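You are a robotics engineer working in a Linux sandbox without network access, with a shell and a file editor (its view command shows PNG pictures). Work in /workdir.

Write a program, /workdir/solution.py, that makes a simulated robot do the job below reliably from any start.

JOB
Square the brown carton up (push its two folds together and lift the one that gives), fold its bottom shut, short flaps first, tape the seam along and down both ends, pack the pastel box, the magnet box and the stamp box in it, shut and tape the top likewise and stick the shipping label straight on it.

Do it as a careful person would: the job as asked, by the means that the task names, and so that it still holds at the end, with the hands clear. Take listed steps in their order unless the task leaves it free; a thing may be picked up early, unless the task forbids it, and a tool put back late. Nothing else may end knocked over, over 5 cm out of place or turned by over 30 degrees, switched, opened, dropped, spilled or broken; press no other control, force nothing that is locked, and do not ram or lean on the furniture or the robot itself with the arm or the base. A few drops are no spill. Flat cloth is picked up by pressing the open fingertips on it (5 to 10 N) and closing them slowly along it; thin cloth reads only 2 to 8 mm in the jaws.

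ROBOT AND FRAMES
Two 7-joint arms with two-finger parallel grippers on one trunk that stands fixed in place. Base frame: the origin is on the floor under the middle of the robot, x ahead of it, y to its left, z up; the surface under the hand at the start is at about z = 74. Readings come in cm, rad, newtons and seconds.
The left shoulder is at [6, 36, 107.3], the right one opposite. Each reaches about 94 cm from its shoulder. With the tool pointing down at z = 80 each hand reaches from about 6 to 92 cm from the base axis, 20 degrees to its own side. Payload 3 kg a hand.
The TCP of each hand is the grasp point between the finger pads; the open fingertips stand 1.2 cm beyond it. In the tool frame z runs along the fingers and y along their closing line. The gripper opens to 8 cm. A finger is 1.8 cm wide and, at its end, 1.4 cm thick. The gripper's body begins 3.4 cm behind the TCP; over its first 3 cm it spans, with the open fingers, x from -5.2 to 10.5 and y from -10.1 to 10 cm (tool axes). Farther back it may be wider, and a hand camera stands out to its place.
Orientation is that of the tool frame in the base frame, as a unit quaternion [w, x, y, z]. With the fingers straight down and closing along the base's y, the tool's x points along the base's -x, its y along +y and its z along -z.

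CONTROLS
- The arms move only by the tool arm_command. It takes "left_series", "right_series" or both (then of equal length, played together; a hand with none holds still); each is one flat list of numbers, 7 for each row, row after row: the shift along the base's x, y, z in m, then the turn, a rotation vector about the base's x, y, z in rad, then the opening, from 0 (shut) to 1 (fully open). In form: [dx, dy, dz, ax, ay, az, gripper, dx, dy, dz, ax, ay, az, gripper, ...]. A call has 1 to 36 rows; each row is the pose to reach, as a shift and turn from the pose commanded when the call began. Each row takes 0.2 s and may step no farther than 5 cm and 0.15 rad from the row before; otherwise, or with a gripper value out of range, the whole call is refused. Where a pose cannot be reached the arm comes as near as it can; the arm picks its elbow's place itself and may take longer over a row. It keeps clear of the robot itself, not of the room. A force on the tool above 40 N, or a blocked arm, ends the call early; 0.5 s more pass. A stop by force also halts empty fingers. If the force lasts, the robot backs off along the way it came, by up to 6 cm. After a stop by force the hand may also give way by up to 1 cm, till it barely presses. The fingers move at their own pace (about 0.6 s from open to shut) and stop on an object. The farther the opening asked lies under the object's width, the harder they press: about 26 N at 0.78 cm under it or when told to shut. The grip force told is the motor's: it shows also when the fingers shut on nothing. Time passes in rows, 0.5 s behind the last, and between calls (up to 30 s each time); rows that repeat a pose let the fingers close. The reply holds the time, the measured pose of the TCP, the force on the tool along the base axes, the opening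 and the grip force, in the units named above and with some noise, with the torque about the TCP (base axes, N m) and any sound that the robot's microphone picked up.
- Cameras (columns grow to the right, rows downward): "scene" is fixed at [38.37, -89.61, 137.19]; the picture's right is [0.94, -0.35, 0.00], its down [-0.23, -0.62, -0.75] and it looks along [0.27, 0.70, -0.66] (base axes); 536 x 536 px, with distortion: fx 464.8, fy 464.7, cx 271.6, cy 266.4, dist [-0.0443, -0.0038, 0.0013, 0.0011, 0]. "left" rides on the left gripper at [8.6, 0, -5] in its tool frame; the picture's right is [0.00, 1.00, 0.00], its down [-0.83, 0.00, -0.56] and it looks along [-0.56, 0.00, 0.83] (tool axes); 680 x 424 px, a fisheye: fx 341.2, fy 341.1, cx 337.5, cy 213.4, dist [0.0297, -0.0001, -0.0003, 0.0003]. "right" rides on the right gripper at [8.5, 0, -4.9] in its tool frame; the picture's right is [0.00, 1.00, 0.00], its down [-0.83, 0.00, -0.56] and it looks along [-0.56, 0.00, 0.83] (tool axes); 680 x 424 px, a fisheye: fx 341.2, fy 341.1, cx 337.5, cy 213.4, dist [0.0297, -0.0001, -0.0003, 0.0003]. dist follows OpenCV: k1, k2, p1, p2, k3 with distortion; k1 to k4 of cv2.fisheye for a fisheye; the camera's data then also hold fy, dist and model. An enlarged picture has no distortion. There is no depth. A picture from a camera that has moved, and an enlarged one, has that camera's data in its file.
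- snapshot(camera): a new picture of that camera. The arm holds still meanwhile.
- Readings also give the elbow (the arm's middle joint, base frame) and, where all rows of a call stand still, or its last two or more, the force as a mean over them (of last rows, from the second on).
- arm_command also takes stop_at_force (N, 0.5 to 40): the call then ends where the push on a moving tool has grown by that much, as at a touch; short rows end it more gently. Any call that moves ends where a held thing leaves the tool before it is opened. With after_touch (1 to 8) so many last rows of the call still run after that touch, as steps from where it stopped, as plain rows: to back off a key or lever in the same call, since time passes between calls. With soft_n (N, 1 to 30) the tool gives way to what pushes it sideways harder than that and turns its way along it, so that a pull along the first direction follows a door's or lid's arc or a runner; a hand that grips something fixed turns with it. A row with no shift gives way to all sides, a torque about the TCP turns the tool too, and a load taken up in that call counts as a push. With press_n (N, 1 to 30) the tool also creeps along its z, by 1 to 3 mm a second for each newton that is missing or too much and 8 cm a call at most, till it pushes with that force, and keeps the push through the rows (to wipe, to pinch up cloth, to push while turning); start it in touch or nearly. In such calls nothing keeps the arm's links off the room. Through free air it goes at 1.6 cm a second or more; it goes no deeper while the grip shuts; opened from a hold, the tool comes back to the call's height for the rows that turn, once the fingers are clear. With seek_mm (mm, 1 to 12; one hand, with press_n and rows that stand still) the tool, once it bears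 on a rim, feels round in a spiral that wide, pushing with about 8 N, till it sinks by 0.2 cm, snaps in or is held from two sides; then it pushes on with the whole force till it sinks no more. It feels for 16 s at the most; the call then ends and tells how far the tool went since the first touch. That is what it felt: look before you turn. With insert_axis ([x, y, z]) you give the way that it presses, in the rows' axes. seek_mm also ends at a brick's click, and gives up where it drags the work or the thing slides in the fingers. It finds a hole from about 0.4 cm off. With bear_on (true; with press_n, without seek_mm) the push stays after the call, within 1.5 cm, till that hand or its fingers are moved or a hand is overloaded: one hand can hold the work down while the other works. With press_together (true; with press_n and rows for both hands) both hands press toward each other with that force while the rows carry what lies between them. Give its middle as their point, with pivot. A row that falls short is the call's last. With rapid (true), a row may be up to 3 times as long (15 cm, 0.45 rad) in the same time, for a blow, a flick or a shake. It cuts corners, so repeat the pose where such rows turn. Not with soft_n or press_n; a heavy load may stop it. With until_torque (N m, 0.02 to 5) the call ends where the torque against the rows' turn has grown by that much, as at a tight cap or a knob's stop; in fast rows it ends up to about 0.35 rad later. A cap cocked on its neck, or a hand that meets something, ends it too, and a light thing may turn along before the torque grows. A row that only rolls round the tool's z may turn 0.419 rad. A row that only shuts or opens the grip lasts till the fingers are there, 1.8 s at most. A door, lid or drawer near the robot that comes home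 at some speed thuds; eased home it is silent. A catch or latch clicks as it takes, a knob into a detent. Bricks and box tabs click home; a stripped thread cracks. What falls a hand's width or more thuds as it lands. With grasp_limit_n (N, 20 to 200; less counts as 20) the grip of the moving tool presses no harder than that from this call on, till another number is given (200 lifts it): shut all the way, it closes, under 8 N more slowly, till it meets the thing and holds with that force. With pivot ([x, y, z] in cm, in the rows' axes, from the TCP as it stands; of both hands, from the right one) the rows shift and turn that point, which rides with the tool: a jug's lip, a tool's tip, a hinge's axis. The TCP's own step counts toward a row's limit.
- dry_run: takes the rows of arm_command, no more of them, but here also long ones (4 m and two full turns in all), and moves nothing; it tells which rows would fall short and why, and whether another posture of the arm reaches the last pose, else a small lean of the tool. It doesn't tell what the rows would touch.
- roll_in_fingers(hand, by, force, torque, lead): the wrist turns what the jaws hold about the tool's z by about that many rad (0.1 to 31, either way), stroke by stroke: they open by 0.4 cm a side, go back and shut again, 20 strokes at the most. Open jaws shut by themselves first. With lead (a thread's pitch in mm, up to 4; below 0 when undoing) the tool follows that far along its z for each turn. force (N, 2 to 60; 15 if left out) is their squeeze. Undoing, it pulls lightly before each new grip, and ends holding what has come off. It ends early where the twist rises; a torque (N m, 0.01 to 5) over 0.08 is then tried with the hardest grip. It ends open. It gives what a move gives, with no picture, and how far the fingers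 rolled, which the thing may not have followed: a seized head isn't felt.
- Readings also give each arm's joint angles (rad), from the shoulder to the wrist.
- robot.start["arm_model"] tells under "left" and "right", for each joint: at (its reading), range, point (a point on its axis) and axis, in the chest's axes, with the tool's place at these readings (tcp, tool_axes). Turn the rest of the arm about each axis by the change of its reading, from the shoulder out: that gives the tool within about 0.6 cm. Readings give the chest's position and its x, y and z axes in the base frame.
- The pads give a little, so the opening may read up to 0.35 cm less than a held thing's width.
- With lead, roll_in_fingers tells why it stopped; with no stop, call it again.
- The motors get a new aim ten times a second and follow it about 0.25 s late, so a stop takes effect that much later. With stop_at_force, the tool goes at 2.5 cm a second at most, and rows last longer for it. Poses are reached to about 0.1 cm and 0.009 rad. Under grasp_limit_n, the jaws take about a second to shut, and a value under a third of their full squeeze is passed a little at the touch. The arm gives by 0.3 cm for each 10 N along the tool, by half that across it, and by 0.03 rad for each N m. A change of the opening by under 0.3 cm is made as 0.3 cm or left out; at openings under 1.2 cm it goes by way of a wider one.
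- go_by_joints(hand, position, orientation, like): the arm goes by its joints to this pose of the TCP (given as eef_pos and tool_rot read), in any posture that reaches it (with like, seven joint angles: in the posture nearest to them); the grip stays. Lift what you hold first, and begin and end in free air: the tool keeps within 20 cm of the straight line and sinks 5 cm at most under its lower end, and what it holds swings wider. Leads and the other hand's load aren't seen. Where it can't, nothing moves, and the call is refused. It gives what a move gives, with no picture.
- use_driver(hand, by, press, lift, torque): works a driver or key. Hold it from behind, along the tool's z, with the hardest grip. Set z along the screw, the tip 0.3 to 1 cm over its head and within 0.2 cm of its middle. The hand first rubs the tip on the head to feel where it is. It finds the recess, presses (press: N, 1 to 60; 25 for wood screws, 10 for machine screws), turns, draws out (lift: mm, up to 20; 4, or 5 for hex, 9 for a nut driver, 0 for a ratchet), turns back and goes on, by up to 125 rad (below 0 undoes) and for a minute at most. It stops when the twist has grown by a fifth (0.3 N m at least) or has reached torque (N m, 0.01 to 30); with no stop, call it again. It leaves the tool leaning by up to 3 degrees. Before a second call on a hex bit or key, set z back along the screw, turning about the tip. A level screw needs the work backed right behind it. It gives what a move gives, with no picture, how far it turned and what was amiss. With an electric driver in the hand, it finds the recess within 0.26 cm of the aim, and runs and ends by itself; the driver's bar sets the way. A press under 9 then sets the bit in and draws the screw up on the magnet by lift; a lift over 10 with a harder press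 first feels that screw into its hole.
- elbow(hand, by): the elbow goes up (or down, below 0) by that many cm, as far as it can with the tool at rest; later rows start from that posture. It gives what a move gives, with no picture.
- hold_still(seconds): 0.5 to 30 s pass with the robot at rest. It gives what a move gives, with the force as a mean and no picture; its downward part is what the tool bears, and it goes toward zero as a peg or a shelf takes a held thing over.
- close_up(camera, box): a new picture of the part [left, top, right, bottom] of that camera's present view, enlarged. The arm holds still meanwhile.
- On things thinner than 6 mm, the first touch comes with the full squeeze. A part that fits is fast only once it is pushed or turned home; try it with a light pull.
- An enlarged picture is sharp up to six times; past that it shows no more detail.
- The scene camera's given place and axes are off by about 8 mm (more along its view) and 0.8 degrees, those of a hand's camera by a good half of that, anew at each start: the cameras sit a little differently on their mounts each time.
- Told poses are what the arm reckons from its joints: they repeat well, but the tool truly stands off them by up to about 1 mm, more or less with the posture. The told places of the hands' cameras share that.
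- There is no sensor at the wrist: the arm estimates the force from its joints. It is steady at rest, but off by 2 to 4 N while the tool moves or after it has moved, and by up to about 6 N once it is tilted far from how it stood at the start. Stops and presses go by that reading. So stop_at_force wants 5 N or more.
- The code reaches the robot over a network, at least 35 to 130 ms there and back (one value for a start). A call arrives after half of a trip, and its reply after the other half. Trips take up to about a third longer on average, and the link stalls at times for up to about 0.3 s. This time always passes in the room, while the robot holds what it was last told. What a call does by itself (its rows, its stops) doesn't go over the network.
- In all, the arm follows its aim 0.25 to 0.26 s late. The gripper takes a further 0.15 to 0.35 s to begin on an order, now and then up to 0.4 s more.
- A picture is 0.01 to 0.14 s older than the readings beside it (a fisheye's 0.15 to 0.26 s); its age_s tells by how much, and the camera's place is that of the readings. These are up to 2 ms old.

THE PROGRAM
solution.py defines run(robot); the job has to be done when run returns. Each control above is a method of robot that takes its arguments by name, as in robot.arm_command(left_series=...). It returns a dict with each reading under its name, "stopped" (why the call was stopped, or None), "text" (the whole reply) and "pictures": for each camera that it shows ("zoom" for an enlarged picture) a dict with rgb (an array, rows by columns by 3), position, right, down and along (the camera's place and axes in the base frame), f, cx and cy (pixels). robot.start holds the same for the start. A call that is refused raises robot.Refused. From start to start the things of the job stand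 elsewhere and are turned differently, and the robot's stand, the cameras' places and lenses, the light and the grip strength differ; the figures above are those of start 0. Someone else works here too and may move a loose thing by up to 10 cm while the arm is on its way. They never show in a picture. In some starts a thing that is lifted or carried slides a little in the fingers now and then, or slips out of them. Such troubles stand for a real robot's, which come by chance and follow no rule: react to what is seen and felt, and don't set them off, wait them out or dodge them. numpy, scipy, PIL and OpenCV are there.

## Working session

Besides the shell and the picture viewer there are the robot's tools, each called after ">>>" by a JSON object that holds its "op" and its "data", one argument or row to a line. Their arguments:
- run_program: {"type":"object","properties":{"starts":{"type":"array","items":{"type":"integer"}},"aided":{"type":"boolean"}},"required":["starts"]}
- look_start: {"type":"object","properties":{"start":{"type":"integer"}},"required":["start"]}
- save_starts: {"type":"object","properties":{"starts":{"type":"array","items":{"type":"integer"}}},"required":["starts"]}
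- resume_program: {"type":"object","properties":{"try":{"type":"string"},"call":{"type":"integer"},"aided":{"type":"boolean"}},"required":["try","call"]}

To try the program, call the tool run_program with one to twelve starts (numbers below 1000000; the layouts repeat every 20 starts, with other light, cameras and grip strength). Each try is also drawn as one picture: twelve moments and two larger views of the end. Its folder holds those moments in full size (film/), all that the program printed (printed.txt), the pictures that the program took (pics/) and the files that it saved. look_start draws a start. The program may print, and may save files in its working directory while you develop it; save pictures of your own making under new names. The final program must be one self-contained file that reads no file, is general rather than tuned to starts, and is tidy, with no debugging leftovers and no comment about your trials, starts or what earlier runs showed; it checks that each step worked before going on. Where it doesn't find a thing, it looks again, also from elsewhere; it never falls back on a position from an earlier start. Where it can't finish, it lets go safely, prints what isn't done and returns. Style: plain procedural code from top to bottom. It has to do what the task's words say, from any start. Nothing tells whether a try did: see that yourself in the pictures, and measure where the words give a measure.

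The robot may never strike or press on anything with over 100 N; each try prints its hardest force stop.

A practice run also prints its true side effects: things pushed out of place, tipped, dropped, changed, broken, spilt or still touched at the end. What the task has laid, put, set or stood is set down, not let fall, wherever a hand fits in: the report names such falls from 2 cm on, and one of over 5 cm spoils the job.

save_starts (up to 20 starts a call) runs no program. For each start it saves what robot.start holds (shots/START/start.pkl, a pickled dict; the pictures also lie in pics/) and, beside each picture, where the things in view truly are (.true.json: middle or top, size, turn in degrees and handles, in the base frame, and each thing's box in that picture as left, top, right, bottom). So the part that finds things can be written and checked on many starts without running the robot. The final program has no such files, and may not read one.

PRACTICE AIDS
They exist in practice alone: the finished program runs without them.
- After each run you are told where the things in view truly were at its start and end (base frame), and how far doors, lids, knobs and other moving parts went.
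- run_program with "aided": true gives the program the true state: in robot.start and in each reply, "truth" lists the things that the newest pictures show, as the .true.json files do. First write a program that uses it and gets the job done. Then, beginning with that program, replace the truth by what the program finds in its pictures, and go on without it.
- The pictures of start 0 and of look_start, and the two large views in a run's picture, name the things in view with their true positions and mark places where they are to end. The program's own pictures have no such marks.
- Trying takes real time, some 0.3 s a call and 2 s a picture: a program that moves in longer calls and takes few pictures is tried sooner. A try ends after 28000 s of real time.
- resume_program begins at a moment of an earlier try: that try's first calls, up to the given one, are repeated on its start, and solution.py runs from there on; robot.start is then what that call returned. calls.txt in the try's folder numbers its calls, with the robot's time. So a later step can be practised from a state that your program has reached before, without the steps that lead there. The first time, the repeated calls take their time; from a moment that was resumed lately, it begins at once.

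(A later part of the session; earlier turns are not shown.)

```bash
cd /workdir; cat src/d_clear.py src/e_ways.py
```

```text
# ---------------------------------------------------------------- keeping clear

BODY_BALLS = V(*[(0, y, z, 2.2) for y in np.linspace(-8.2, 8.2, 7) for z in (-5.6, -8.6)], (-3.4, 0, -6.6, 2.2),
               (5.5, 0, -7.5, 1.6), (9.8, 0, -7.1, 2.1), (0, 0, -14, 4.8), (0, 0, -20, 5.4))


def hand_balls(p, R, opening):
    """A hand as balls (x, y, z, radius); the first four are its fingers."""
    fingers = [(0, s * (opening / 2 + out), z, r) for s in (1, -1) for out, z, r in ((0.7, 0.3, 1.0), (1.3, -2, 1.6))]
    balls = np.vstack([fingers, BODY_BALLS])
    return np.column_stack([to_base((p, R), balls[:, :3]), balls[:, 3]])


def arm_balls(elbow, wrist):
    return V(*[(*(wrist + (elbow - wrist) * t), 6.0) for t in (0, 0.2, 0.4, 0.6, 0.8, 1)])


def obstacles(*leave_out):
    """What stands about, as blocks (frame, low corner, high corner)."""
    card, gun, label = (site(*S[name]) for name in ('card', 'gun', 'label'))
    things = {'card': [((card[0], card[1] @ rot(Y, CARD_LEAN)), (0, -21, 0), (8, 21, 31))],
              'trunk': [(site(0, 0, 0), (-8, -25, 26), (8, 25, 45)), (site(0, 0, 0), (-3, -3, -70), (3, 3, 26))],
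              'gun': [(gun, (-15.4, -2.9, 0), (-2, -0.7, 4.5)), (gun, (-3.5, -4.6, 0), (9.2, 6.3, 5.8)),
                      (gun, (9, -6.3, 0), (15.4, 0, 5.8))],
              'label': [(label, (-3.4, -6, 0), (8.6, 6, LABEL_HEIGHT)), (label, (-5.7, -3.8, 7), (0, 3.8, LABEL_HEIGHT))]}
    for name, (place, size) in S['boxes'].items():
        things[name] = [(site(*place), (-size[0] / 2, -size[1] / 2, 0), (size[0] / 2, size[1] / 2, size[2]))]
    return [part for name, parts in things.items() if name not in leave_out for part in parts]


def carton_blocks(B, flaps=SPLAYED):
    """The carton with its top open, as blocks."""
    blocks = [(B, (*-HALF, 0), (*HALF, TOP_UP))]
    for yaw, out, half, flap in zip((90, -90, 0, 180), HALF[[1, 1, 0, 0]], HALF[[0, 0, 1, 1]], flaps):
        hinge = to_base(B, rot(Z, yaw) @ V(out, 0, TOP_UP - 0.4))
        blocks.append(((hinge, B[1] @ rot(Z, yaw) @ rot(Y, -flap)), (-0.3, -half, 0), (0.3, half, FLAP)))
    return blocks


def crowding(balls, blocks, margin):
    """Grows as balls come nearer to blocks than the margin."""
    total = 0.0
    for B, low, high in blocks:
        local = to_frame(B, balls[:, :3])
        out = np.maximum(V(*low) - local, local - V(*high))
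        gap = (np.linalg.norm(np.maximum(out, 0), axis=1) + np.minimum(out.max(1), 0) - balls[:, 3]).min()
        total += max(0.0, margin - gap) ** 2
    return total


def burden(ways, blocks, margin=2.0):
    """How awkward way points are: strain of the arms, and nearness to the table, to blocks and to each other."""
    total = 0.0
    for points in zip(*ways.values()):
        arms = []
        for hand, (p, R, opening) in zip(ways, points):
            strain, _, elbow, wrist = posture(hand, p, R)
            balls = hand_balls(p, R, opening)
            if elbow is not None:
                balls = np.vstack([balls, arm_balls(elbow, wrist)])
            low = (balls[4:, 2] - balls[4:, 3] - TABLE)[balls[4:, 0] + balls[4:, 3] > S['table'][0]].min(initial=9)
            total += max(0.0, strain - 0.7) + crowding(balls, blocks, margin) + max(0.0, 1.5 - low) ** 2
            arms.append(balls[-8:])
        if len(arms) == 2:
            gap = np.linalg.norm(arms[0][:, None, :3] - arms[1][:, :3], axis=2) - arms[0][:, 3:] - arms[1][:, 3]
            total += max(0.0, 4 - gap.min()) ** 2
    return total


def outline_balls(B, half, heights):
    """The upright sides of a block on the table, as small balls."""
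    t = np.linspace(-1, 1, 15)[:, None]
    ring = np.vstack([k * V(*a) + t * V(*b) for a, b in (((1, 0), (0, 1)), ((0, 1), (1, 0))) for k in (1, -1)]) * half
    points = np.vstack([np.column_stack([ring, np.full(len(ring), z)]) for z in heights])
    return np.column_stack([to_base(B, points), np.zeros(len(points))])


# ---------------------------------------------------------------- the hands' ways about the carton
# A standing carton's frame has x along its long walls. The left hand works on its +y side (s = 1)
# or at its +x end, the right hand (s = -1) opposite. top is the height of the carton once the flaps
# that are uppermost are shut; a flap's angle is 0 upright and 90 shut.

BOTTOM_WALLS, OPEN_WALLS, TOP_WALLS = (15, 30), (14, 45), (8.5, 28)     # height and lean of sliding hands
LABEL_ASIDE = 3.3           # from the seam to the label's middle
FINGER = 0.92               # half a finger's width


def pair(ways_of):
    return {hand: ways_of(s) for hand, s in SIDES}


def sideways(s, lean):
    """Fingers down, their narrow side toward the carton's middle and leaning so much toward it."""
    return rot(X, -s * lean) @ down(-s * 90)


def fold_ways(F, angle=2):
    """Squeezes the flat carton's folds, lifts one, opens the carton past square and lays it back."""
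    def way(s, lift_a, lift_c, lean_a, lean_c, squeeze, up):
        lift_c = max(lift_c, angle - 4)
        a = V(0, 22 * cos(lift_a) - 3.5, 22 * sin(lift_a) + 0.35 + up)
        c = V(0, -15 * cos(lift_c) - 3.5, 15 * sin(lift_c) + 0.35 + up)
        skew = (lift_a - lift_c) / 2
        out = V(0, cos(skew), sin(skew)) * 0.35 * sin((lift_a + lift_c) / 2) - unit(a - c) * squeeze
        R = sideways(s, lean_a if s > 0 else lean_c)
        p = a + out - R @ V(-FINGER, 0, 0.9) if s > 0 else c - out - R @ V(-FINGER, 0, 0.55)
        return to_base(F, np.maximum(p, (-99, -99, TIP + 0.17))), F[1] @ R, 5

    stages = ((0, 0, 0, 0, -1.1, 0), (0, 0, 0, 0, 0.4, 0), (3, 0, 0, 0, 0.6, 0.1), (6, 0, 0, 0, 0.6, 0.15),
              (13, 0, 0, 0, 0.6, 0.15), (18, 6, 0, 0, 0.3, 0.1), (24, 16, 0, 0, 0.2, 0.2), (32, 28, 0, 5, 0.2, 0.2),
              (45, 45, 5, 12, 0.15, 0.2), (54, 54, 9, 16, 0.15, 0.2), (62.5, 62.5, 14, 20, 0.15, 0.2),
              (50, 58, 11, 16, 0.15, 0), (36, 54, 11, 12, 0.15, 0), (22, 54, 13, 10, 0.15, 0),
              (10, 56, 15, 8, 0.15, 0), (2, 58, 15, 8, 0.15, 0.1), (2, 54, 15, 8, -1.5, 0.3))
    return pair(lambda s: [way(s, *stage) for stage in stages])


def pinch_way(B, s, wall, angle, back=0.0, lift=0.0, opening=0):
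    """Pinches a long flap of the standing carton, the left hand the one at y = wall; the walls meet at this angle."""
    R = rot(Z, -90) @ sideways(s, 28)
    p = V(s * (7.5 + wall * 7.5 * cos(angle)), s * wall * (7.5 * sin(angle) + 0.18), 24.1 + lift)
    return to_base(B, p - R[:, 2] * back), B[1] @ R, opening


def stand_up_ways(F, angle, B):
    """Takes the lying carton by its upper bottom flap and stands it on its top flaps."""
    height = 15 * sin(angle) + 0.62
    start = to_base(F, V(-11.45, 15.5 - 15 * cos(angle), height))
    end = to_base(B, V(8 - 7.5 * cos(angle + 4), -7.5 * sin(angle + 4) - 0.18, 24.15))
    R = F[1] @ frame(V(cos(30), -sin(30), 0), Y)
    swing = wrap(plan_of(B)[2] - 90 - plan_of(F)[2])
    ways = [(start - R[:, 2] * 7, R, 5), (start, R, 5), (start, R, 0)]
    for t in np.linspace(1 / 6, 1, 6):
        p = start + (end - start) * t
        p[2] = TABLE + 24.1 * sin(90 * t) + height * cos(90 * t) + 2
        ways.append((p, rot(Z, swing * t) @ rot(F[1][:, 1], 90 * t) @ R, 0))
    return {'left': ways + [(end, ways[-1][1], 0)]}


def short_flap_ways(B, top, splay):
    """One finger of each hand folds a short flap in and on past level, so that it stays down."""
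    def ways(s):
        R = rot(Y, s * 10) @ down(-90)
        outside = -2.2 - FLAP * sin(splay)
        path = ((outside, 5.5, 5.4), (-0.2, 5.5, 5.4), (1.7, 5.2, 5.4), (3.4, 4.2, 5.4), (4.3, 2.4, 5.4), (3.0, 0.2, 4),
                (2.7, -1.6, 4), (2.0, -2.8, 4), (1.0, -3.3, 4), (2.6, -2.2, 4), (3.0, 3, 4), (1, 10, 4))
        aside = 2.0 if top == BOTTOM_UP else 0.0
        return [tips_at(B, V(s * (11.15 - inward), aside, top - 0.6 + up) + s * R[:, 1] * reach, R, 8)
                for inward, up, reach in path]
    return pair(ways)


def flap_way(B, s, hinge, angle, out, lean=30, side=1, gap=0.0):
    """Fingertips against a flap, so far out from its hinge (y, z), from outside (side 1) or inside (-1)."""
    R = sideways(s, lean)
    normal = side * V(0, s * cos(angle), sin(angle))
    point = V(0, s * hinge[0], hinge[1]) + out * V(0, -s * sin(angle), cos(angle))
    return tips_at(B, point + normal * (0.18 + gap + FINGER * abs(R[:, 0] @ normal)), R, 8)


def splay_ways(B, hinge, deepest, lean):
    """Bends two opposite flaps outward."""
    def ways(s):
        def tip(angle, out, tilt, gap):
            return flap_way(B, s, hinge, -angle, out, tilt, -1, gap)
        bend = [tip(a, 5.7, lean * max(0, 1 - a / 90), max(0, lean - a) * 0.03) for a in np.linspace(0, deepest, 9)]
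        return [tip(0, 5.9, lean, 2)] + bend + [tip(deepest * 0.75, 5.8, 2, 1.5), tip(deepest / 2, 6, 5, 3), tip(0, 13, lean, 0)]
    return pair(ways)


def splay_long_ways(B):
    return splay_ways(B, (7.67, TOP_UP - 0.1), 128, 25)


def splay_short_ways(B):
    return splay_ways((B[0], rot(Z, -90) @ B[1]), (11.17, TOP_UP - 0.6), 38, 8)


def raise_long_ways(B, flaps):
    """Takes the splayed long flaps by their edges and folds them in."""
    def ways(s):
        def edge(angle, gap):
            R = sideways(s, np.interp(angle, (-70, -10), (0, 30)))
            point = V(0, s * (7.67 - FLAP * sin(angle)), TOP_UP - 0.2 + FLAP * cos(angle))
            return to_base(B, point + R[:, 0] * (1.1 + gap) + R[:, 2] * 0.6), B[1] @ R, 8
        start, hinge = flaps[0 if s > 0 else 1], (7.67, TOP_UP - 0.2)
        return ([edge(start, 1.8)] + [edge(a, 0) for a in np.linspace(start, -15, 5)]
                + [flap_way(B, s, hinge, a, 5.7 - a / 100) for a in range(0, 91, 15)]
                + [flap_way(B, s, hinge, a, out, gap=gap) for a, out, gap in ((70, 5, 1.5), (45, 5, 3), (0, 13, 4))])
    return pair(ways)


def shut_long_ways(B, top, angle):
    """Presses both long flaps shut, beyond the carton's middle."""
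    ahead, hinge = (to_base(B, X * 4.5), B[1]), (7.67, top - 0.2)
    return pair(lambda s: [flap_way(ahead, s, hinge, angle - 10, 11, gap=3), flap_way(ahead, s, hinge, angle - 10, 5.5, gap=1)]
                + [flap_way(ahead, s, hinge, a, 5.7 - a / 100) for a in np.linspace(angle, 90, 7)])


def hold_way(B, top, x, y, up, yaw=45, lean=30, opening=8):
    """The left hand's fingertips on or over the shut flaps."""
    return tips_at(B, V(x, y, top + up + FINGER * sin(lean)), rot(Z, yaw) @ sideways(1, lean), opening)


def wall_way(B, s, height, lean, gap):
    """The fingers' narrow sides against a long wall."""
    R = sideways(s, lean)
    return tips_at(B, V(0, s * (HALF[1] + gap + FINGER * cos(lean)), height), R, 8)


def tumble_way(B, s, spot, turned, gap, lift=0.0, slant=13):
    """The fingers' ends against a long wall, at a spot (x, z) of the carton that is being turned over."""
    T, slant = rot(Y, turned), slant * cos(turned)
    middle = HALF[0] * abs(sin(turned)) + 8.94 * abs(cos(turned)) + lift
    point = T @ V(spot[0], s * (HALF[1] + gap + 0.75 * abs(sin(slant))), spot[1] - 8.94) + Z * middle
    return tips_at(B, point, T @ sideways(s, 90 - slant), 8)


def tumble_ways(B, turned):
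    """A quarter turn end over end."""
    spot = (-4, 15.9 if turned == 0 else 8.9)
    stages = ([(turned, 2.0), (turned, -0.6)] + [(turned + a, -0.6, 1.5) for a in range(0, 91, 10)]
              + [(turned + 90, -0.6, 0.1), (turned + 90, 2.0)])
    return pair(lambda s: [tumble_way(B, s, spot, *stage) for stage in stages])


def box_grip(along, lean=15):
    """Fingers down across a box, leaning along it so that the camera is raised."""
    return frame(along * sin(lean) - Z * cos(lean), along)


def packing_way(B, height):
    return to_base(B, V(0, -0.3, height)), box_grip(-B[1][:, 1]), 6


GUN_GRIP = V(-4.6, -1.75, 2.9), rot(Y, -16) @ down(0)       # the tool's pose in the gun's frame
ROLLER = V(14.1, -5.0, 2.9)
TAPE_ON = ((16, 8, 5), (14.5, -5, 5), (11.6, -5, 5), (11.6, -0.9, 5), (11.5, 0.6, 5), (10.8, 1, 5), (9, 1, 10), (4, 1, 15))
TAPE_OFF = ((-4, 1, 20), (-10.5, 1, 30), (-11.3, 1.1, 45), (-12, 0.8, 58), (-12.4, 0.8, 62), (-12.9, -0.1, 62),
            (-12.5, -1.5, 58), (-12.5, -4.5, 58))
TAPE_CUT = ((-13.3, -4.5, 58), (-13.8, -4.5, 22), (-18, -3.9, 22), (-18, 12, 22))


def gun_frame(B, top, x, up, swing):
    """The gun with its roller over the seam, pointing down but for a swing toward +x."""
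    R = rot(Y, -swing) @ np.column_stack([-Z, X, -Y])
    return to_base(B, V(x, 0, top + up) - R @ ROLLER), B[1] @ R


def gun_way(G, hold=GUN_GRIP):
    return to_base(G, hold[0]), G[1] @ hold[1], 0


def label_grip(dip):
    """The fingers close upright on a level sheet that lies toward +x."""
    return frame(V(cos(dip), 0, -sin(dip)), Y)


def peel_ways(L):
    """The fingers close on the end of the label that stands out of the feeder, bend it up and draw it off."""
    stages = ((-10, 0.2, 4), (-4.15, 0.2, 4), (-4.15, 0.6, 2.6), (-4.2, 1.0, 1.3), (-4.2, 1.3, 0), (-7, 3, 0), (-13, 7, 0), (-13, 16, 0))
    return {'left': [tips_at(L, V(x, 0, LABEL_HEIGHT + up), label_grip(37), opening) for x, up, opening in stages]}


def laying_ways(B):
    """Sets the label's far end on the carton, lowers the rest about it and lets go."""
    arc = [(5.7 - reach * cos(a), reach * sin(a), dip, 0)
           for a, reach, dip in ((48, 10.1, 37), (40, 10.1, 37), (30, 10, 37), (20, 9.9, 40), (14, 9.85, 45))]
    stages = [(-1, 16, 37, 0), (-0.9, 9.5, 37, 0), *arc, (-3.9, 2.2, 47, 1.3), (-7, 2.2, 47, 1.3), (-12, 6, 47, 1.3)]
    return {'left': [tips_at(B, V(x, LABEL_ASIDE, TOP_UP + up), label_grip(dip), opening) for x, up, dip, opening in stages]}


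def home_ways(x, y):
    """Both hands high beside a place, their cameras toward it."""
    return pair(lambda s: [(V(x - 3, y + s * 21, TABLE + 35), sideways(s, 8), 8)])


# ---------------------------------------------------------------- choosing where to work
# Each *_burden tells how awkward a step would be with the carton at a place.

def every(ways, picks):
    return {hand: [points[i] for i in picks] for hand, points in ways.items()}


def room_burden(B, half=HALF, heights=(2,), overhang=0.0):
    """For the carton itself: near other things, or over the table's edge."""
    balls = outline_balls(B, half, heights)
    return 3 * crowding(balls, obstacles(), 2.5) + 3 * max(0.0, S['table'][0] - overhang - balls[:, 0].min()) ** 2


def walls_burden(B, height, lean):
    return burden(pair(lambda s: [wall_way(B, s, height, lean, 1.5)]), obstacles()) + room_burden(B)


def opening_burden(F):
    return (burden(every(fold_ways(F), (0, 10)), obstacles(), 1.5) + room_burden(F, FLAT, (1,), 4) / 2
            + burden(every(stand_up_ways(F, 62, site(*plan_of(F)[:2], 90)), (0, 2)), obstacles()))


def standing_burden(F, B):
    return (burden(every(stand_up_ways(F, 62, B), (5, -1)), obstacles()) + room_burden(B, V(14, 7.5))
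            + burden(pair(lambda s: [pinch_way(B, s, -1, angle, back=3) for angle in (64, 138)]), obstacles()))


def folding_burden(B):
    return (burden(pair(lambda s: [pinch_way(B, s, 1, angle, back=3) for angle in (90, 138)]), obstacles()) + walls_burden(B, *BOTTOM_WALLS)
            + burden(every(short_flap_ways(B, BOTTOM_UP, 0), (0, 8)), obstacles()))


def taping_burden(B, top):
    guns = [gun_frame(B, top, *stage) for stage in (TAPE_ON[1], TAPE_OFF[3], TAPE_OFF[-1], TAPE_CUT[2])]
    roll = V(*[(*to_base(G, V(3.7, 0.85, 2.9)), 5.8) for G in guns])
    return (burden({'right': [gun_way(G) for G in guns]}, obstacles('gun')) + crowding(roll, obstacles('gun'), 3)
            + burden({'left': [hold_way(B, top, -5, 0, 0), hold_way(B, top, 2, 6, 0, 0, 45)]}, obstacles())
            + walls_burden(B, top - 2.5, 30))


def tumbling_burden(B):
    return (sum(burden(every(tumble_ways(B, turned), (0, 7, 13)), obstacles()) for turned in (0, 90))
            + walls_burden(B, *OPEN_WALLS) + room_burden(B, V(14.5, 7.85), (4,), 3))


def box_grasp(name, place, carton):
    """The easier of the two ways to take a box that lies at a place beside the carton: (burden, way point)."""
    size = S['boxes'][name][1]
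    blocks = obstacles(name) + carton
    lifting = crowding(outline_balls(site(*place), size[:2] / 2, (2, 10, 12, 14, 17)), carton, 1.5)
    ways = [(V(*place[:2], TABLE + size[2] + 0.15), box_grip(rot(Z, place[2] + k) @ X), min(8, size[1] + 2.0)) for k in (0, 180)]
    return min(((lifting + burden({'left': [way, raised(way, 6)]}, blocks, 1), way) for way in ways), key=lambda choice: choice[0])


def packing_burden(B):
    ways = (every(splay_long_ways(B), (0, 9)), every(splay_short_ways(B), (0, 9)), {'left': [packing_way(B, 3)]},
            every(short_flap_ways(B, TOP_UP, 15), (0, 8)), every(raise_long_ways(B, SPLAYED), (0, 6)))
    return (sum(burden(w, obstacles()) for w in ways) + walls_burden(B, *OPEN_WALLS) + walls_burden(B, *TOP_WALLS)
            + room_burden(B, V(11, 14.5), (7, 12), 9)
            + sum(crowding(V((*place[:2], TABLE + 10, 3)), carton_blocks(B), 9) for place, _ in S['boxes'].values()) / 25)


def labelling_burden(B):
    return (burden(every(laying_ways(B), (1, 8)), obstacles()) + walls_burden(B, *TOP_WALLS)
            + burden(every(peel_ways(site(*S['label'])), (0, 1, 6)), carton_blocks(B)[:1], 3))


def straying(q, start, yaw):
    """A mild wish to stay near the start, near the usual yaw and where both arms reach well."""
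    return (0.006 * np.hypot(*(q - start)[:2]) ** 2 + 0.004 * (q[2] - yaw) ** 2
            + 0.012 * np.hypot(q[0] - 57, q[1] + 23) ** 2)


def best_place(burden_at, start, yaw):
    """The (x, y, yaw) near a start, and near the given yaw, where a step is least awkward."""
    return climb(lambda q: -burden_at(site(*q)) - straying(q, start, yaw), V(*start[:2], yaw), V(4, 4, 8), 3)[0]


def slide_path(start, first, second, yaw):
    """Between two flat hands the carton can only be shifted across and turned: shift, turn, shift."""
    middle = to_base(site(*start), Y * first)[:2]
    path = [V(*start), *(V(*middle, a) for a in np.linspace(start[2], yaw, 7))]
    return path + [V(*to_base(site(*path[-1]), Y * second)[:2], yaw)]


def best_slide(burden_at, start, yaw, walls):
    def ease(q):
        path = [site(*p) for p in slide_path(start, *q)]
        return -(burden_at(path[-1]) + sum(walls_burden(B, *walls) for B in path[1::3]) / 2
                 + 0.004 * (q[0] ** 2 + q[1] ** 2) + straying(plan_of(path[-1]), start, yaw))
    return slide_path(start, *climb(ease, (0, 0, yaw), V(4, 4, 8), 3)[0])
```

```bash
cd /workdir; cat src/f_steps.py
```

```text
# ---------------------------------------------------------------- steps that recur

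HIGH = TABLE + 35           # a height at which the hands pass over everything


def part(ways, first, last=None):
    return {hand: points[first:last] for hand, points in ways.items()}


def play(ways, doing, **options):
    need(move(ways, **options), 'a hand was stopped while ' + doing)


def overhead(hand, way):
    """A way point raised over everything, and drawn toward the shoulder as far as the reach demands."""
    p, R = V(*way[0][:2], max(way[0][2], HIGH)), way[1]
    inward = unit((SHOULDER * V(1, dict(SIDES)[hand], 1) - p) * V(1, 1, 0))
    p = min((p + inward * d for d in range(0, 13, 2)), key=lambda q: max(posture(hand, q, R)[0], 2.5))
    return (p,) + tuple(way[1:])


def rise(*hands):
    low = {h: [raised(aim(h), 4), overhead(h, aim(h))] for h in hands if aim(h)[0][2] < HIGH - 4}
    if low:
        move(low)


def hover(ways):
    """Brings the hands over their first way points, high above the work."""
    rise(*ways)
    for hand, points in ways.items():
        fly(hand, overhead(hand, points[0]))


def approach(ways):
    """Brings the hands to their first way points from above; tells whether they got there untouched."""
    hover(ways)
    move({h: [raised(points[0], 4)] for h, points in ways.items()})
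    return move(part(ways, 0, 1), stop_at_force=12)


def look_from_home():
    hover(home_ways(*S['carton'][:2]))
    return [snap(hand) for hand in HANDS]


def look_around(yaw, tilt, x, z):
    """A picture from each hand, over its own half of the table."""
    rise(*HANDS)
    for (hand, s), y in zip(SIDES, (6, -42)):
        fly(hand, (V(x, y, z), rot(Z, s * yaw) @ rot(Y, tilt) @ down(0), 8))
    return [snap(hand) for hand in HANDS]


def search(find, what, pictures=()):
    """Looks for a thing, from one further place after another until it is found."""
    found = find(pictures) if pictures else None
    for view in ((0, 20, 50, 118), (0, 25, 60, 114), (0, 10, 42, 114), (40, 15, 52, 114)):
        if found is None:
            pictures = list(pictures[-2:]) + look_around(*view)
            found = find(pictures)
    need(found is not None, what + ' was not found')
    return found


def look_at_carton(top, flaps, angle=None):
    """Books where the standing carton is; returns its frame, the angle of its walls and its flaps."""
    def find(pictures):
        q, fill = find_standing(pictures, S['carton'], top, flaps, angle)
        return q if fill > 0.45 else None

    S['pictures'] = look_from_home()
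    q = search(find, 'the standing carton', S['pictures'])
    S['carton'] = q[:3]
    return site(*q[:3]), q[3], q[4:]


def press_to(hand, newtons):
    for _ in range(4):
        missing = newtons - force(hand)[2]
        if missing > 3:
            shift(hand, -Z * min(0.4, missing * 0.025))


def drag_path(start, goal, burden_at):
    """A curve between two places on the table that keeps a thing clear of the others."""
    def path(bow):
        return [start + (goal - start) * t + V(*bow, 0) * 4 * t * (1 - t) for t in np.linspace(0, 1, 9)]
    return path(climb(lambda bow: -sum(burden_at(site(*q)) for q in path(bow)) - 0.05 * bow @ bow, (0, 0), V(3, 3), 3)[0])


def drag(path, blocks, height, grips, opening, newtons):
    """Presses the fingertips on a thing and takes it along a path; grips are rotations in the thing's frame."""
    def way(place, up):
        return tips_at(site(*place), Z * (height + up), R, opening)

    choices = []
    for hand in HANDS:
        for R in grips:
            choices.append((burden({hand: [way(place, 0) for place in path[::4]]}, blocks, 1.2), hand, R))
    _, hand, R = min(choices, key=lambda choice: choice[0])
    if approach({hand: [way(path[0], 0.8)]}):
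        go(hand, way(path[0], -0.1), step=0.3)
        press_to(hand, newtons + 1)
        up = to_base(aim(hand), Z * TIP)[2] - TABLE - height
        go(hand, *[way(place, up) for place in path[1:]], step=1.2, turn=4)
    shift(hand, Z * 6)


def slide_carton(burden_at, yaw, top, flaps, walls):
    """Slides the carton between both hands to where the next step is easy, and returns its frame."""
    B = site(*S['carton'])
    for _ in range(3):
        path = [site(*place) for place in best_slide(burden_at, S['carton'], yaw, walls)]
        if approach(pair(lambda s: [wall_way(B, s, *walls, 1.8)])):
            move(pair(lambda s: [wall_way(B, s, *walls, -0.3)]), step=0.6)
            if move(pair(lambda s: [wall_way(A, s, *walls, -0.3) for A in path[1:]]), step=1.2, turn=5):
                B = path[-1]
        S['carton'] = V(*(pos('left') + pos('right'))[:2] / 2, azimuth(pos('left') - pos('right')) - 90)
        move(pair(lambda s: [wall_way(site(*S['carton']), s, walls[0] + up, walls[1], 2.5) for up in (0, 8)]))
        B, _, flaps = look_at_carton(top, flaps)
        if burden_at(B) < burden_at(path[-1]) + 3 and abs(wrap(S['carton'][2] - plan_of(path[-1])[2])) < 8:
            return B, flaps
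    raise Failed('the carton could not be slid to its place')


# ---------------------------------------------------------------- the job

def survey():
    rise(*HANDS)
    pictures = [p for view in ((0, 20, 50, 118), (50, 10, 50, 110), (-90, 10, 50, 108)) for p in look_around(*view)]
    learn_cast(pictures)
    calibrate(pictures)
    S['table'] = find_table(pictures)
    S['card'] = search(find_card, 'the instruction card', pictures)
    S['gun'] = search(find_gun, 'the tape gun', pictures)
    S['label'] = search(find_label, 'the label', pictures)
    S['boxes'] = {name: search(lambda seen: find_box(seen, name), 'the ' + name, pictures) for name in BOXES}
    S['carton'] = search(find_flat, 'the flat carton', pictures)


def look_at_lying():
    def find(pictures):
        q, fill = find_lying(pictures, S['carton'])
        return q if fill > 0.6 else None

    q = search(find, 'the lying carton', look_from_home())
    S['carton'] = q[:3]
    return site(*q[:3]), q[3]


def open_carton():
    """Draws the flat carton clear of the other things, pushes its folds together and lifts one."""
    drags = 0
    for _ in range(8):
        F, angle = look_at_lying()
        if angle > 45:
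            S['angle'] = angle
            return
        goal = best_place(opening_burden, S['carton'], 0)
        if drags < 4 and opening_burden(F) > opening_burden(site(*goal)) + 1.5:
            drags += 1
            path = drag_path(S['carton'], goal, lambda B: room_burden(B, FLAT, (1,), 10))
            drag(path, obstacles(), 1.25, (down(90), down(-90)), 8, 10)
            S['carton'] = goal
            continue
        ways = fold_ways(F, angle)
        if approach(ways):
            move(part(ways, 1), step=1.0)
        move({h: [(aim(h)[0] + F[1] @ V(0, s * 1.0, 0.5),), (aim(h)[0] + F[1] @ V(0, s * 2, 8),)] for h, s in SIDES}, step=2)
    raise Failed('the flat carton did not open')


def stand_up():
    """Stands the opened carton on its top flaps."""
    F, angle = site(*S['carton']), S['angle']
    goal = best_place(lambda B: standing_burden(F, B), S['carton'], 80)
    ways = stand_up_ways(F, angle, site(*goal))
    approach(ways)
    play(part(ways, 1, 3), 'reaching for a flap', step=2)
    grip('left', 0)
    need(width('left') > 0.15, 'the flap was missed')
    play(part(ways, 3, -1), 'standing the carton up', step=2.5, turn=6)
    go('left', ways['left'][-1], step=0.7)
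    grip('left', 4)
    shift('left', -7 * aim('left')[1][:, 2])
    S['carton'] = goal


def square_up():
    """Bends the standing carton past square and back, and sets it down where its flaps are easy to fold."""
    angle = 65
    for _ in range(6):
        B, angle, _ = look_at_carton(BOTTOM_UP, UPRIGHT, angle)
        start = S['carton']
        wall, goal = (1, best_place(folding_burden, start, 60)) if angle > 76 else (-1, start)
        if abs(angle - 90) < 6 and abs(goal[2] - start[2]) < 8 and folding_burden(B) < folding_burden(site(*goal)) + 1.5:
            return
        stages = [(site(*(start + (goal - start) * t)), angle) for t in np.linspace(0, 1, 6)]
        stages += [(site(*goal), a) for a in (*np.linspace(angle, 140, 8), *np.linspace(140, 90, 6))]
        if (approach(pair(lambda s: [pinch_way(B, s, wall, angle, back=4, opening=4)]))
                and move(pair(lambda s: [pinch_way(B, s, wall, angle, opening=4)]), stop_at_force=10)):
            move({h: [(None, None, 0)] for h in HANDS})
            if min(width(h) for h in HANDS) > 0.15:
                move(pair(lambda s: [pinch_way(A, s, wall, a, lift=0.5) for A, a in stages] + [pinch_way(site(*goal), s, wall, 90)]),
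                     step=1.5, turn=5)
                S['carton'], angle = goal, 90
        move({h: [(None, None, 4)] for h in HANDS})
        move({h: [(aim(h)[0] - 5 * aim(h)[1][:, 2],)] for h in HANDS})
    raise Failed('the carton did not stay square')


def crease(ways, seconds):
    """Bends flaps, holds them so that the folds set, and leaves them by the last three way points."""
    if approach(ways) and move(part(ways, 1, -3), step=1.5):
        wait(seconds)
        move(part(ways, -3), step=1.5)


def fold_short_flaps(top, flaps):
    B = site(*S['carton'])
    for _ in range(3):
        crease(short_flap_ways(B, top, max(0, -min(flaps[2:]))), 5)
        B, _, flaps = look_at_carton(top, (*flaps[:2], 90, 90))
        if min(flaps[2:]) > 50:
            return flaps
    raise Failed('the short flaps did not stay folded')


def fold_bottom():
    flaps = fold_short_flaps(BOTTOM_UP, UPRIGHT)
    S['flaps'] = slide_carton(lambda B: taping_burden(B, BOTTOM_UP), 18, BOTTOM_UP, flaps, BOTTOM_WALLS)[1]


def hold_shut(B, top, flaps):
    """Shuts the long flaps with both hands and leaves the left one holding them down."""
    ways = shut_long_ways(B, top, np.clip(min(flaps[:2]), -5, 40))
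    approach(ways)
    play(part(ways, 1), 'shutting the long flaps', step=1.5)
    press_to('right', 14)
    go('left', flap_way((to_base(B, X * 4.5), B[1]), 1, (7.67, top - 0.2), 45, 5, gap=3), hold_way(B, top, -4, 3, 10))
    go('left', hold_way(B, top, -5, 2.5, 4.5), hold_way(B, top, -5, 0.8, 2), hold_way(B, top, -5, 0, 0.6), step=1.2)
    go('left', hold_way(B, top, -5, 0, -0.3), step=0.5)
    press_to('left', 22)
    go('right', raised(aim('right'), 3), (aim('right')[0] + B[1] @ V(0, -10, 14),))


def take_gun():
    for attempt in range(4):
        G = site(*S['gun'])
        hover({'right': [(to_base(G, V(-10 - 3 * attempt, 0, 0)), G[1] @ down(0), 5)]})
        place = find_gun([snap('right')])
        if place is None:
            continue
        S['gun'], G = place, site(*place)
        way = gun_way(G)[:2] + (5,)
        go('right', raised(way, 12), raised(way, 3))
        if go('right', way, stop_at_force=8):
            grip('right', 0)
            S['held'] = snap('right')
            if abs(width('right') - 2.15) < 0.4 and go('right', raised(way, 3)[:2], step=0.7):
                return
        grip('right', 5)
    raise Failed('the tape gun could not be taken')


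def return_gun():
    way = gun_way(site(*S['gun']))
    go('right', raised(way, 22), raised(way, 2), step=3, turn=6)
    go('right', raised(way, -0.6), step=0.5, stop_at_force=6)
    grip('right', 5)
    shift('right', Z * 10)


def run_tape(B, top):
    """Tapes from the far end wall over the seam and down the near end wall."""
    def along(stages, **options):
        return go('right', *[gun_way(gun_frame(B, top, *stage)) for stage in stages], **options)

    start = gun_way(gun_frame(B, top, *TAPE_ON[0]))
    go('right', (V(*aim('right')[0][:2], TABLE + 27),), step=2.5)
    go('right', (start[0] + B[1] @ V(0, -10, 3), start[1]), start, step=2.5, turn=6)
    S['held2'] = snap('right')
    along(TAPE_ON[1:2], step=2.5)
    along(TAPE_ON[2:], step=0.8, turn=3.5)
    go('left', hold_way(B, top, -5, 0, 4), hold_way(B, top, 2, 6, 5, 0, 45), hold_way(B, top, 2, 6, 0.7, 0, 45), step=2)
    go('left', hold_way(B, top, 2, 6, -0.4, 0, 45), step=0.5)
    press_to('left', 25)
    for stage in TAPE_OFF + TAPE_CUT[:2]:
        along([stage], step=0.8, turn=3.5)
    along(TAPE_CUT[2:], step=2, turn=7)
    shift('left', B[1] @ V(0, 8, 14))


def seal(top):
    B = site(*S['carton'])
    hold_shut(B, top, S['flaps'])
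    take_gun()
    run_tape(B, top)
    return_gun()
    flaps = look_at_carton(top, SHUT)[2]
    need(min(flaps[:2]) > 65, 'the tape does not hold the flaps shut')


def tape_bottom():
    seal(BOTTOM_UP)


def turn_over():
    B = slide_carton(tumbling_burden, -10, BOTTOM_UP, SHUT, BOTTOM_WALLS)[0]
    approach(tumble_ways(B, 0))
    for turned in (0, 90):
        ways = tumble_ways(B, turned)
        play(part(ways, 0, 1), 'reaching for the walls')
        play(part(ways, 1, 2), 'taking hold of the carton', step=0.6)
        play(part(ways, 2, -2), 'turning the carton over', step=2.5)
        play(part(ways, -2), 'setting the carton down', step=0.6)
    move(pair(lambda s: [tumble_way(B, s, (-4, 8.9), 180, 4, 12, 45)]))
    S['flaps'] = look_at_carton(TOP_UP, UPRIGHT)[2]


def draw_box_clear(name, flaps):
    """Draws a box over the table if it is awkward to take where it lies; tells whether it did."""
    B, (start, size) = site(*S['carton']), S['boxes'][name]
    blocks, carton = obstacles(name) + carton_blocks(B, flaps), carton_blocks(B)

    def room(A):
        balls = outline_balls(A, size[:2] / 2, (1,))
        return (3 * crowding(balls, blocks, 1.2) + 3 * max(0.0, S['table'][0] + 1.5 - balls[:, 0].min()) ** 2
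                + 3 * max(0.0, balls[:, 1].max() + 1.5 - S['table'][2]) ** 2)

    def ease(q):
        return -(box_grasp(name, q, carton)[0] + sum(room(site(*(start + (q - start) * t))) for t in (0.33, 0.67, 1))
                 + 0.01 * np.hypot(*(q - start)[:2]) ** 2 + 0.001 * (q[2] - start[2]) ** 2)

    here = box_grasp(name, start, carton)[0]
    if here < 2:
        return False
    tries = [start + V(r * cos(a), r * sin(a), 0) for r in (4, 9) for a in range(0, 360, 45)]
    goal = climb(ease, max(tries, key=ease), V(2, 2, 15), 2)[0]
    if box_grasp(name, goal, carton)[0] > here - 1:
        return False
    grips = [down(yaw) @ rot(Y, lean) for yaw in range(0, 360, 45) for lean in (-20, 0, 20)]
    drag(drag_path(start, goal, room), blocks, size[2], grips, 1.6, 7)
    S['boxes'][name] = goal, size
    return True


def look_for_box(name, pictures=()):
    S['boxes'][name] = search(lambda seen: find_box(seen, name), 'the ' + name, pictures)


def open_top():
    """Slides the carton to where it is packed, makes room about it and bends its flaps out of the way."""
    B, flaps = slide_carton(packing_burden, 60, TOP_UP, S['flaps'], OPEN_WALLS)
    for name in 2 * list(BOXES):
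        if box_grasp(name, S['boxes'][name][0], carton_blocks(B))[0] > 2:
            look_for_box(name)
            draw_box_clear(name, flaps)
    for _ in range(3):
        B, _, flaps = look_at_carton(TOP_UP, flaps)
        if max(flaps[:2]) < -45:
            S['flaps'] = flaps
            return
        crease(splay_long_ways(B), 2)
        crease(splay_short_ways(B), 0.5)
        flaps = SPLAYED
    raise Failed('the long flaps did not stay bent out')


def take_box(name):
    """Looks at a box from close by and lifts it; tells whether it is in the fingers."""
    place, size = S['boxes'][name]
    carton = carton_blocks(site(*S['carton']), S['flaps'])
    way = box_grasp(name, place, carton)[1]
    hover({'left': [way[:2] + (8,)], 'right': home_ways(*(S['carton'][:2] - V(0, 5)))['right']})
    go('left', raised(way, 19)[:2])
    found = find_box([snap('left')], name, place)
    if found is None or np.hypot(*(found[0] - place)[:2]) > 2:
        return False
    S['boxes'][name] = found
    way = box_grasp(name, found[0], carton)[1]
    go('left', raised(way, 4))
    if go('left', way, stop_at_force=8):
        grip('left', 0)
        if abs(width('left') - size[1] + 0.1) < 0.5 and shift('left', Z * 3, step=1):
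            return True
    grip('left', way[2])
    return False


def carry(p, R):
    """Takes the left hand's box over the flaps to above a pose, turning the way round that the wrist allows."""
    start, end, held = V(*aim('left')[0][:2], TABLE + 24), V(*p[:2], TABLE + 24), aim('left')[1]
    roll = np.degrees(posture('left', p, R)[1][6] - S['read']['left_joint angles'][6])
    turn = roll + wrap(azimuth(R[:, 1]) - azimuth(held[:, 1]) - roll)
    return go('left', *[(start + (end - start) * t, rot(Z, turn * t) @ held) for t in np.linspace(0, 1, 7)], (end, R), step=3, turn=7)


def set_box_down(p, R):
    """Lowers the left hand's box till it rests, and lets go of it."""
    go('left', (p + Z * 2.5, R), step=2)
    go('left', (p, R), step=1, stop_at_force=8)
    grip('left', max(width('left'), 4.5) + 1.2)
    go('left', (V(*aim('left')[0][:2], TABLE + 25),), step=2.5)


def put_box(name, floor):
    """Sets the held box down in the middle of the carton, or where it was if the way there is barred."""
    size, source = S['boxes'][name][1], raised(aim('left'), -3.2)
    place = find_standing([snap('right')], S['carton'], TOP_UP, S['flaps'])[0][:3]
    if np.hypot(*(place - S['carton'])[:2]) > 0.8 or abs(place[2] - S['carton'][2]) > 3:
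        S['carton'] = place
    for pose in (packing_way(site(*S['carton']), max(floor, 0.85) + size[2] + 0.15)[:2], source):
        if width('left') > 3 and carry(*pose):
            set_box_down(*pose)
            return
    need(width('left') < 3, 'the %s could not be carried' % name)
    grip('left', 8)


def pack():
    floor = 0.35
    for name in BOXES:
        for _ in range(8):
            if not draw_box_clear(name, S['flaps']) and take_box(name):
                put_box(name, floor)
                S['flaps'] = look_at_carton(TOP_UP, S['flaps'])[2]
                if find_box(S['pictures'], name, S['carton'], floor):
                    break
            look_for_box(name)
        else:
            raise Failed('the %s could not be packed' % name)
        floor += S['boxes'].pop(name)[1][2]


def fold_top():
    flaps = fold_short_flaps(TOP_UP, S['flaps'])
    for _ in range(3):
        crease(raise_long_ways(site(*S['carton']), flaps), 3)
        flaps = look_at_carton(TOP_UP, (35, 35, 90, 90))[2]
        if min(flaps[:2]) > 5:
            S['flaps'] = slide_carton(lambda B: taping_burden(B, TOP_UP), 18, TOP_UP, flaps, TOP_WALLS)[1]
            return
    raise Failed('the long flaps did not stay folded')


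def tape_top():
    seal(TOP_UP)


def take_label():
    """Draws the label off its feeder with the left hand."""
    for _ in range(4):
        L = site(*S['label'])
        hover({'left': [(to_base(L, X * -8), L[1] @ down(0), 8)], 'right': [(V(35, -58, HIGH), down(40), 8)]})
        S['label'] = search(find_label, 'the label', [snap('left')])
        ways = peel_ways(site(*S['label']))
        if approach(ways) and move(part(ways, 1, 2), stop_at_force=8):
            move(part(ways, 2, 5), step=0.15)
            grip('left', 0)
            if move(part(ways, 5), step=0.9):
                S['held'] = snap('left')
                return
        grip('left', 4)
        shift('left', -6 * aim('left')[1][:, 2])
    raise Failed('the label could not be taken')


def press_label(B, place):
    """Presses the label on with both fingertips, step by step along it."""
    x, y, _ = to_frame(B, V(*place[:2], 0))
    spots = [hold_way(B, TOP_UP, x + along, y, 0, 90, 30, 3) for along in (4.3, 1.4, -1.4, -4.3)]
    hover({'left': spots})
    for way in spots:
        go('left', raised(way, 1.2), step=3)
        go('left', raised(way, -0.2), step=0.4)
        press_to('left', 12)
        go('left', raised(way, 1.2))


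def stick_label():
    B = slide_carton(labelling_burden, 0, TOP_UP, SHUT, TOP_WALLS)[0]
    take_label()
    ways = laying_ways(B)
    play(part(ways, 0, 2), 'carrying the label', step=2.5, turn=6)
    move(part(ways, 2, -3), step=0.5)
    move(part(ways, -3, -2), step=0.3)
    move(part(ways, -2), step=0.7)
    for pressed in (False, True):
        B = look_at_carton(TOP_UP, SHUT)[0]
        place = find_sheet(S['pictures'], *to_base(B, Y * LABEL_ASIDE)[:2], TOP_UP)
        need(place is not None, 'the label is not on the carton')
        if not pressed:
            press_label(B, place)
    need(abs(wrap(place[2] - S['carton'][2], 90)) < 8, 'the label is askew')


STEPS = [survey, open_carton, stand_up, square_up, fold_bottom, tape_bottom, turn_over, open_top, pack, fold_top, tape_top, stick_label]
```

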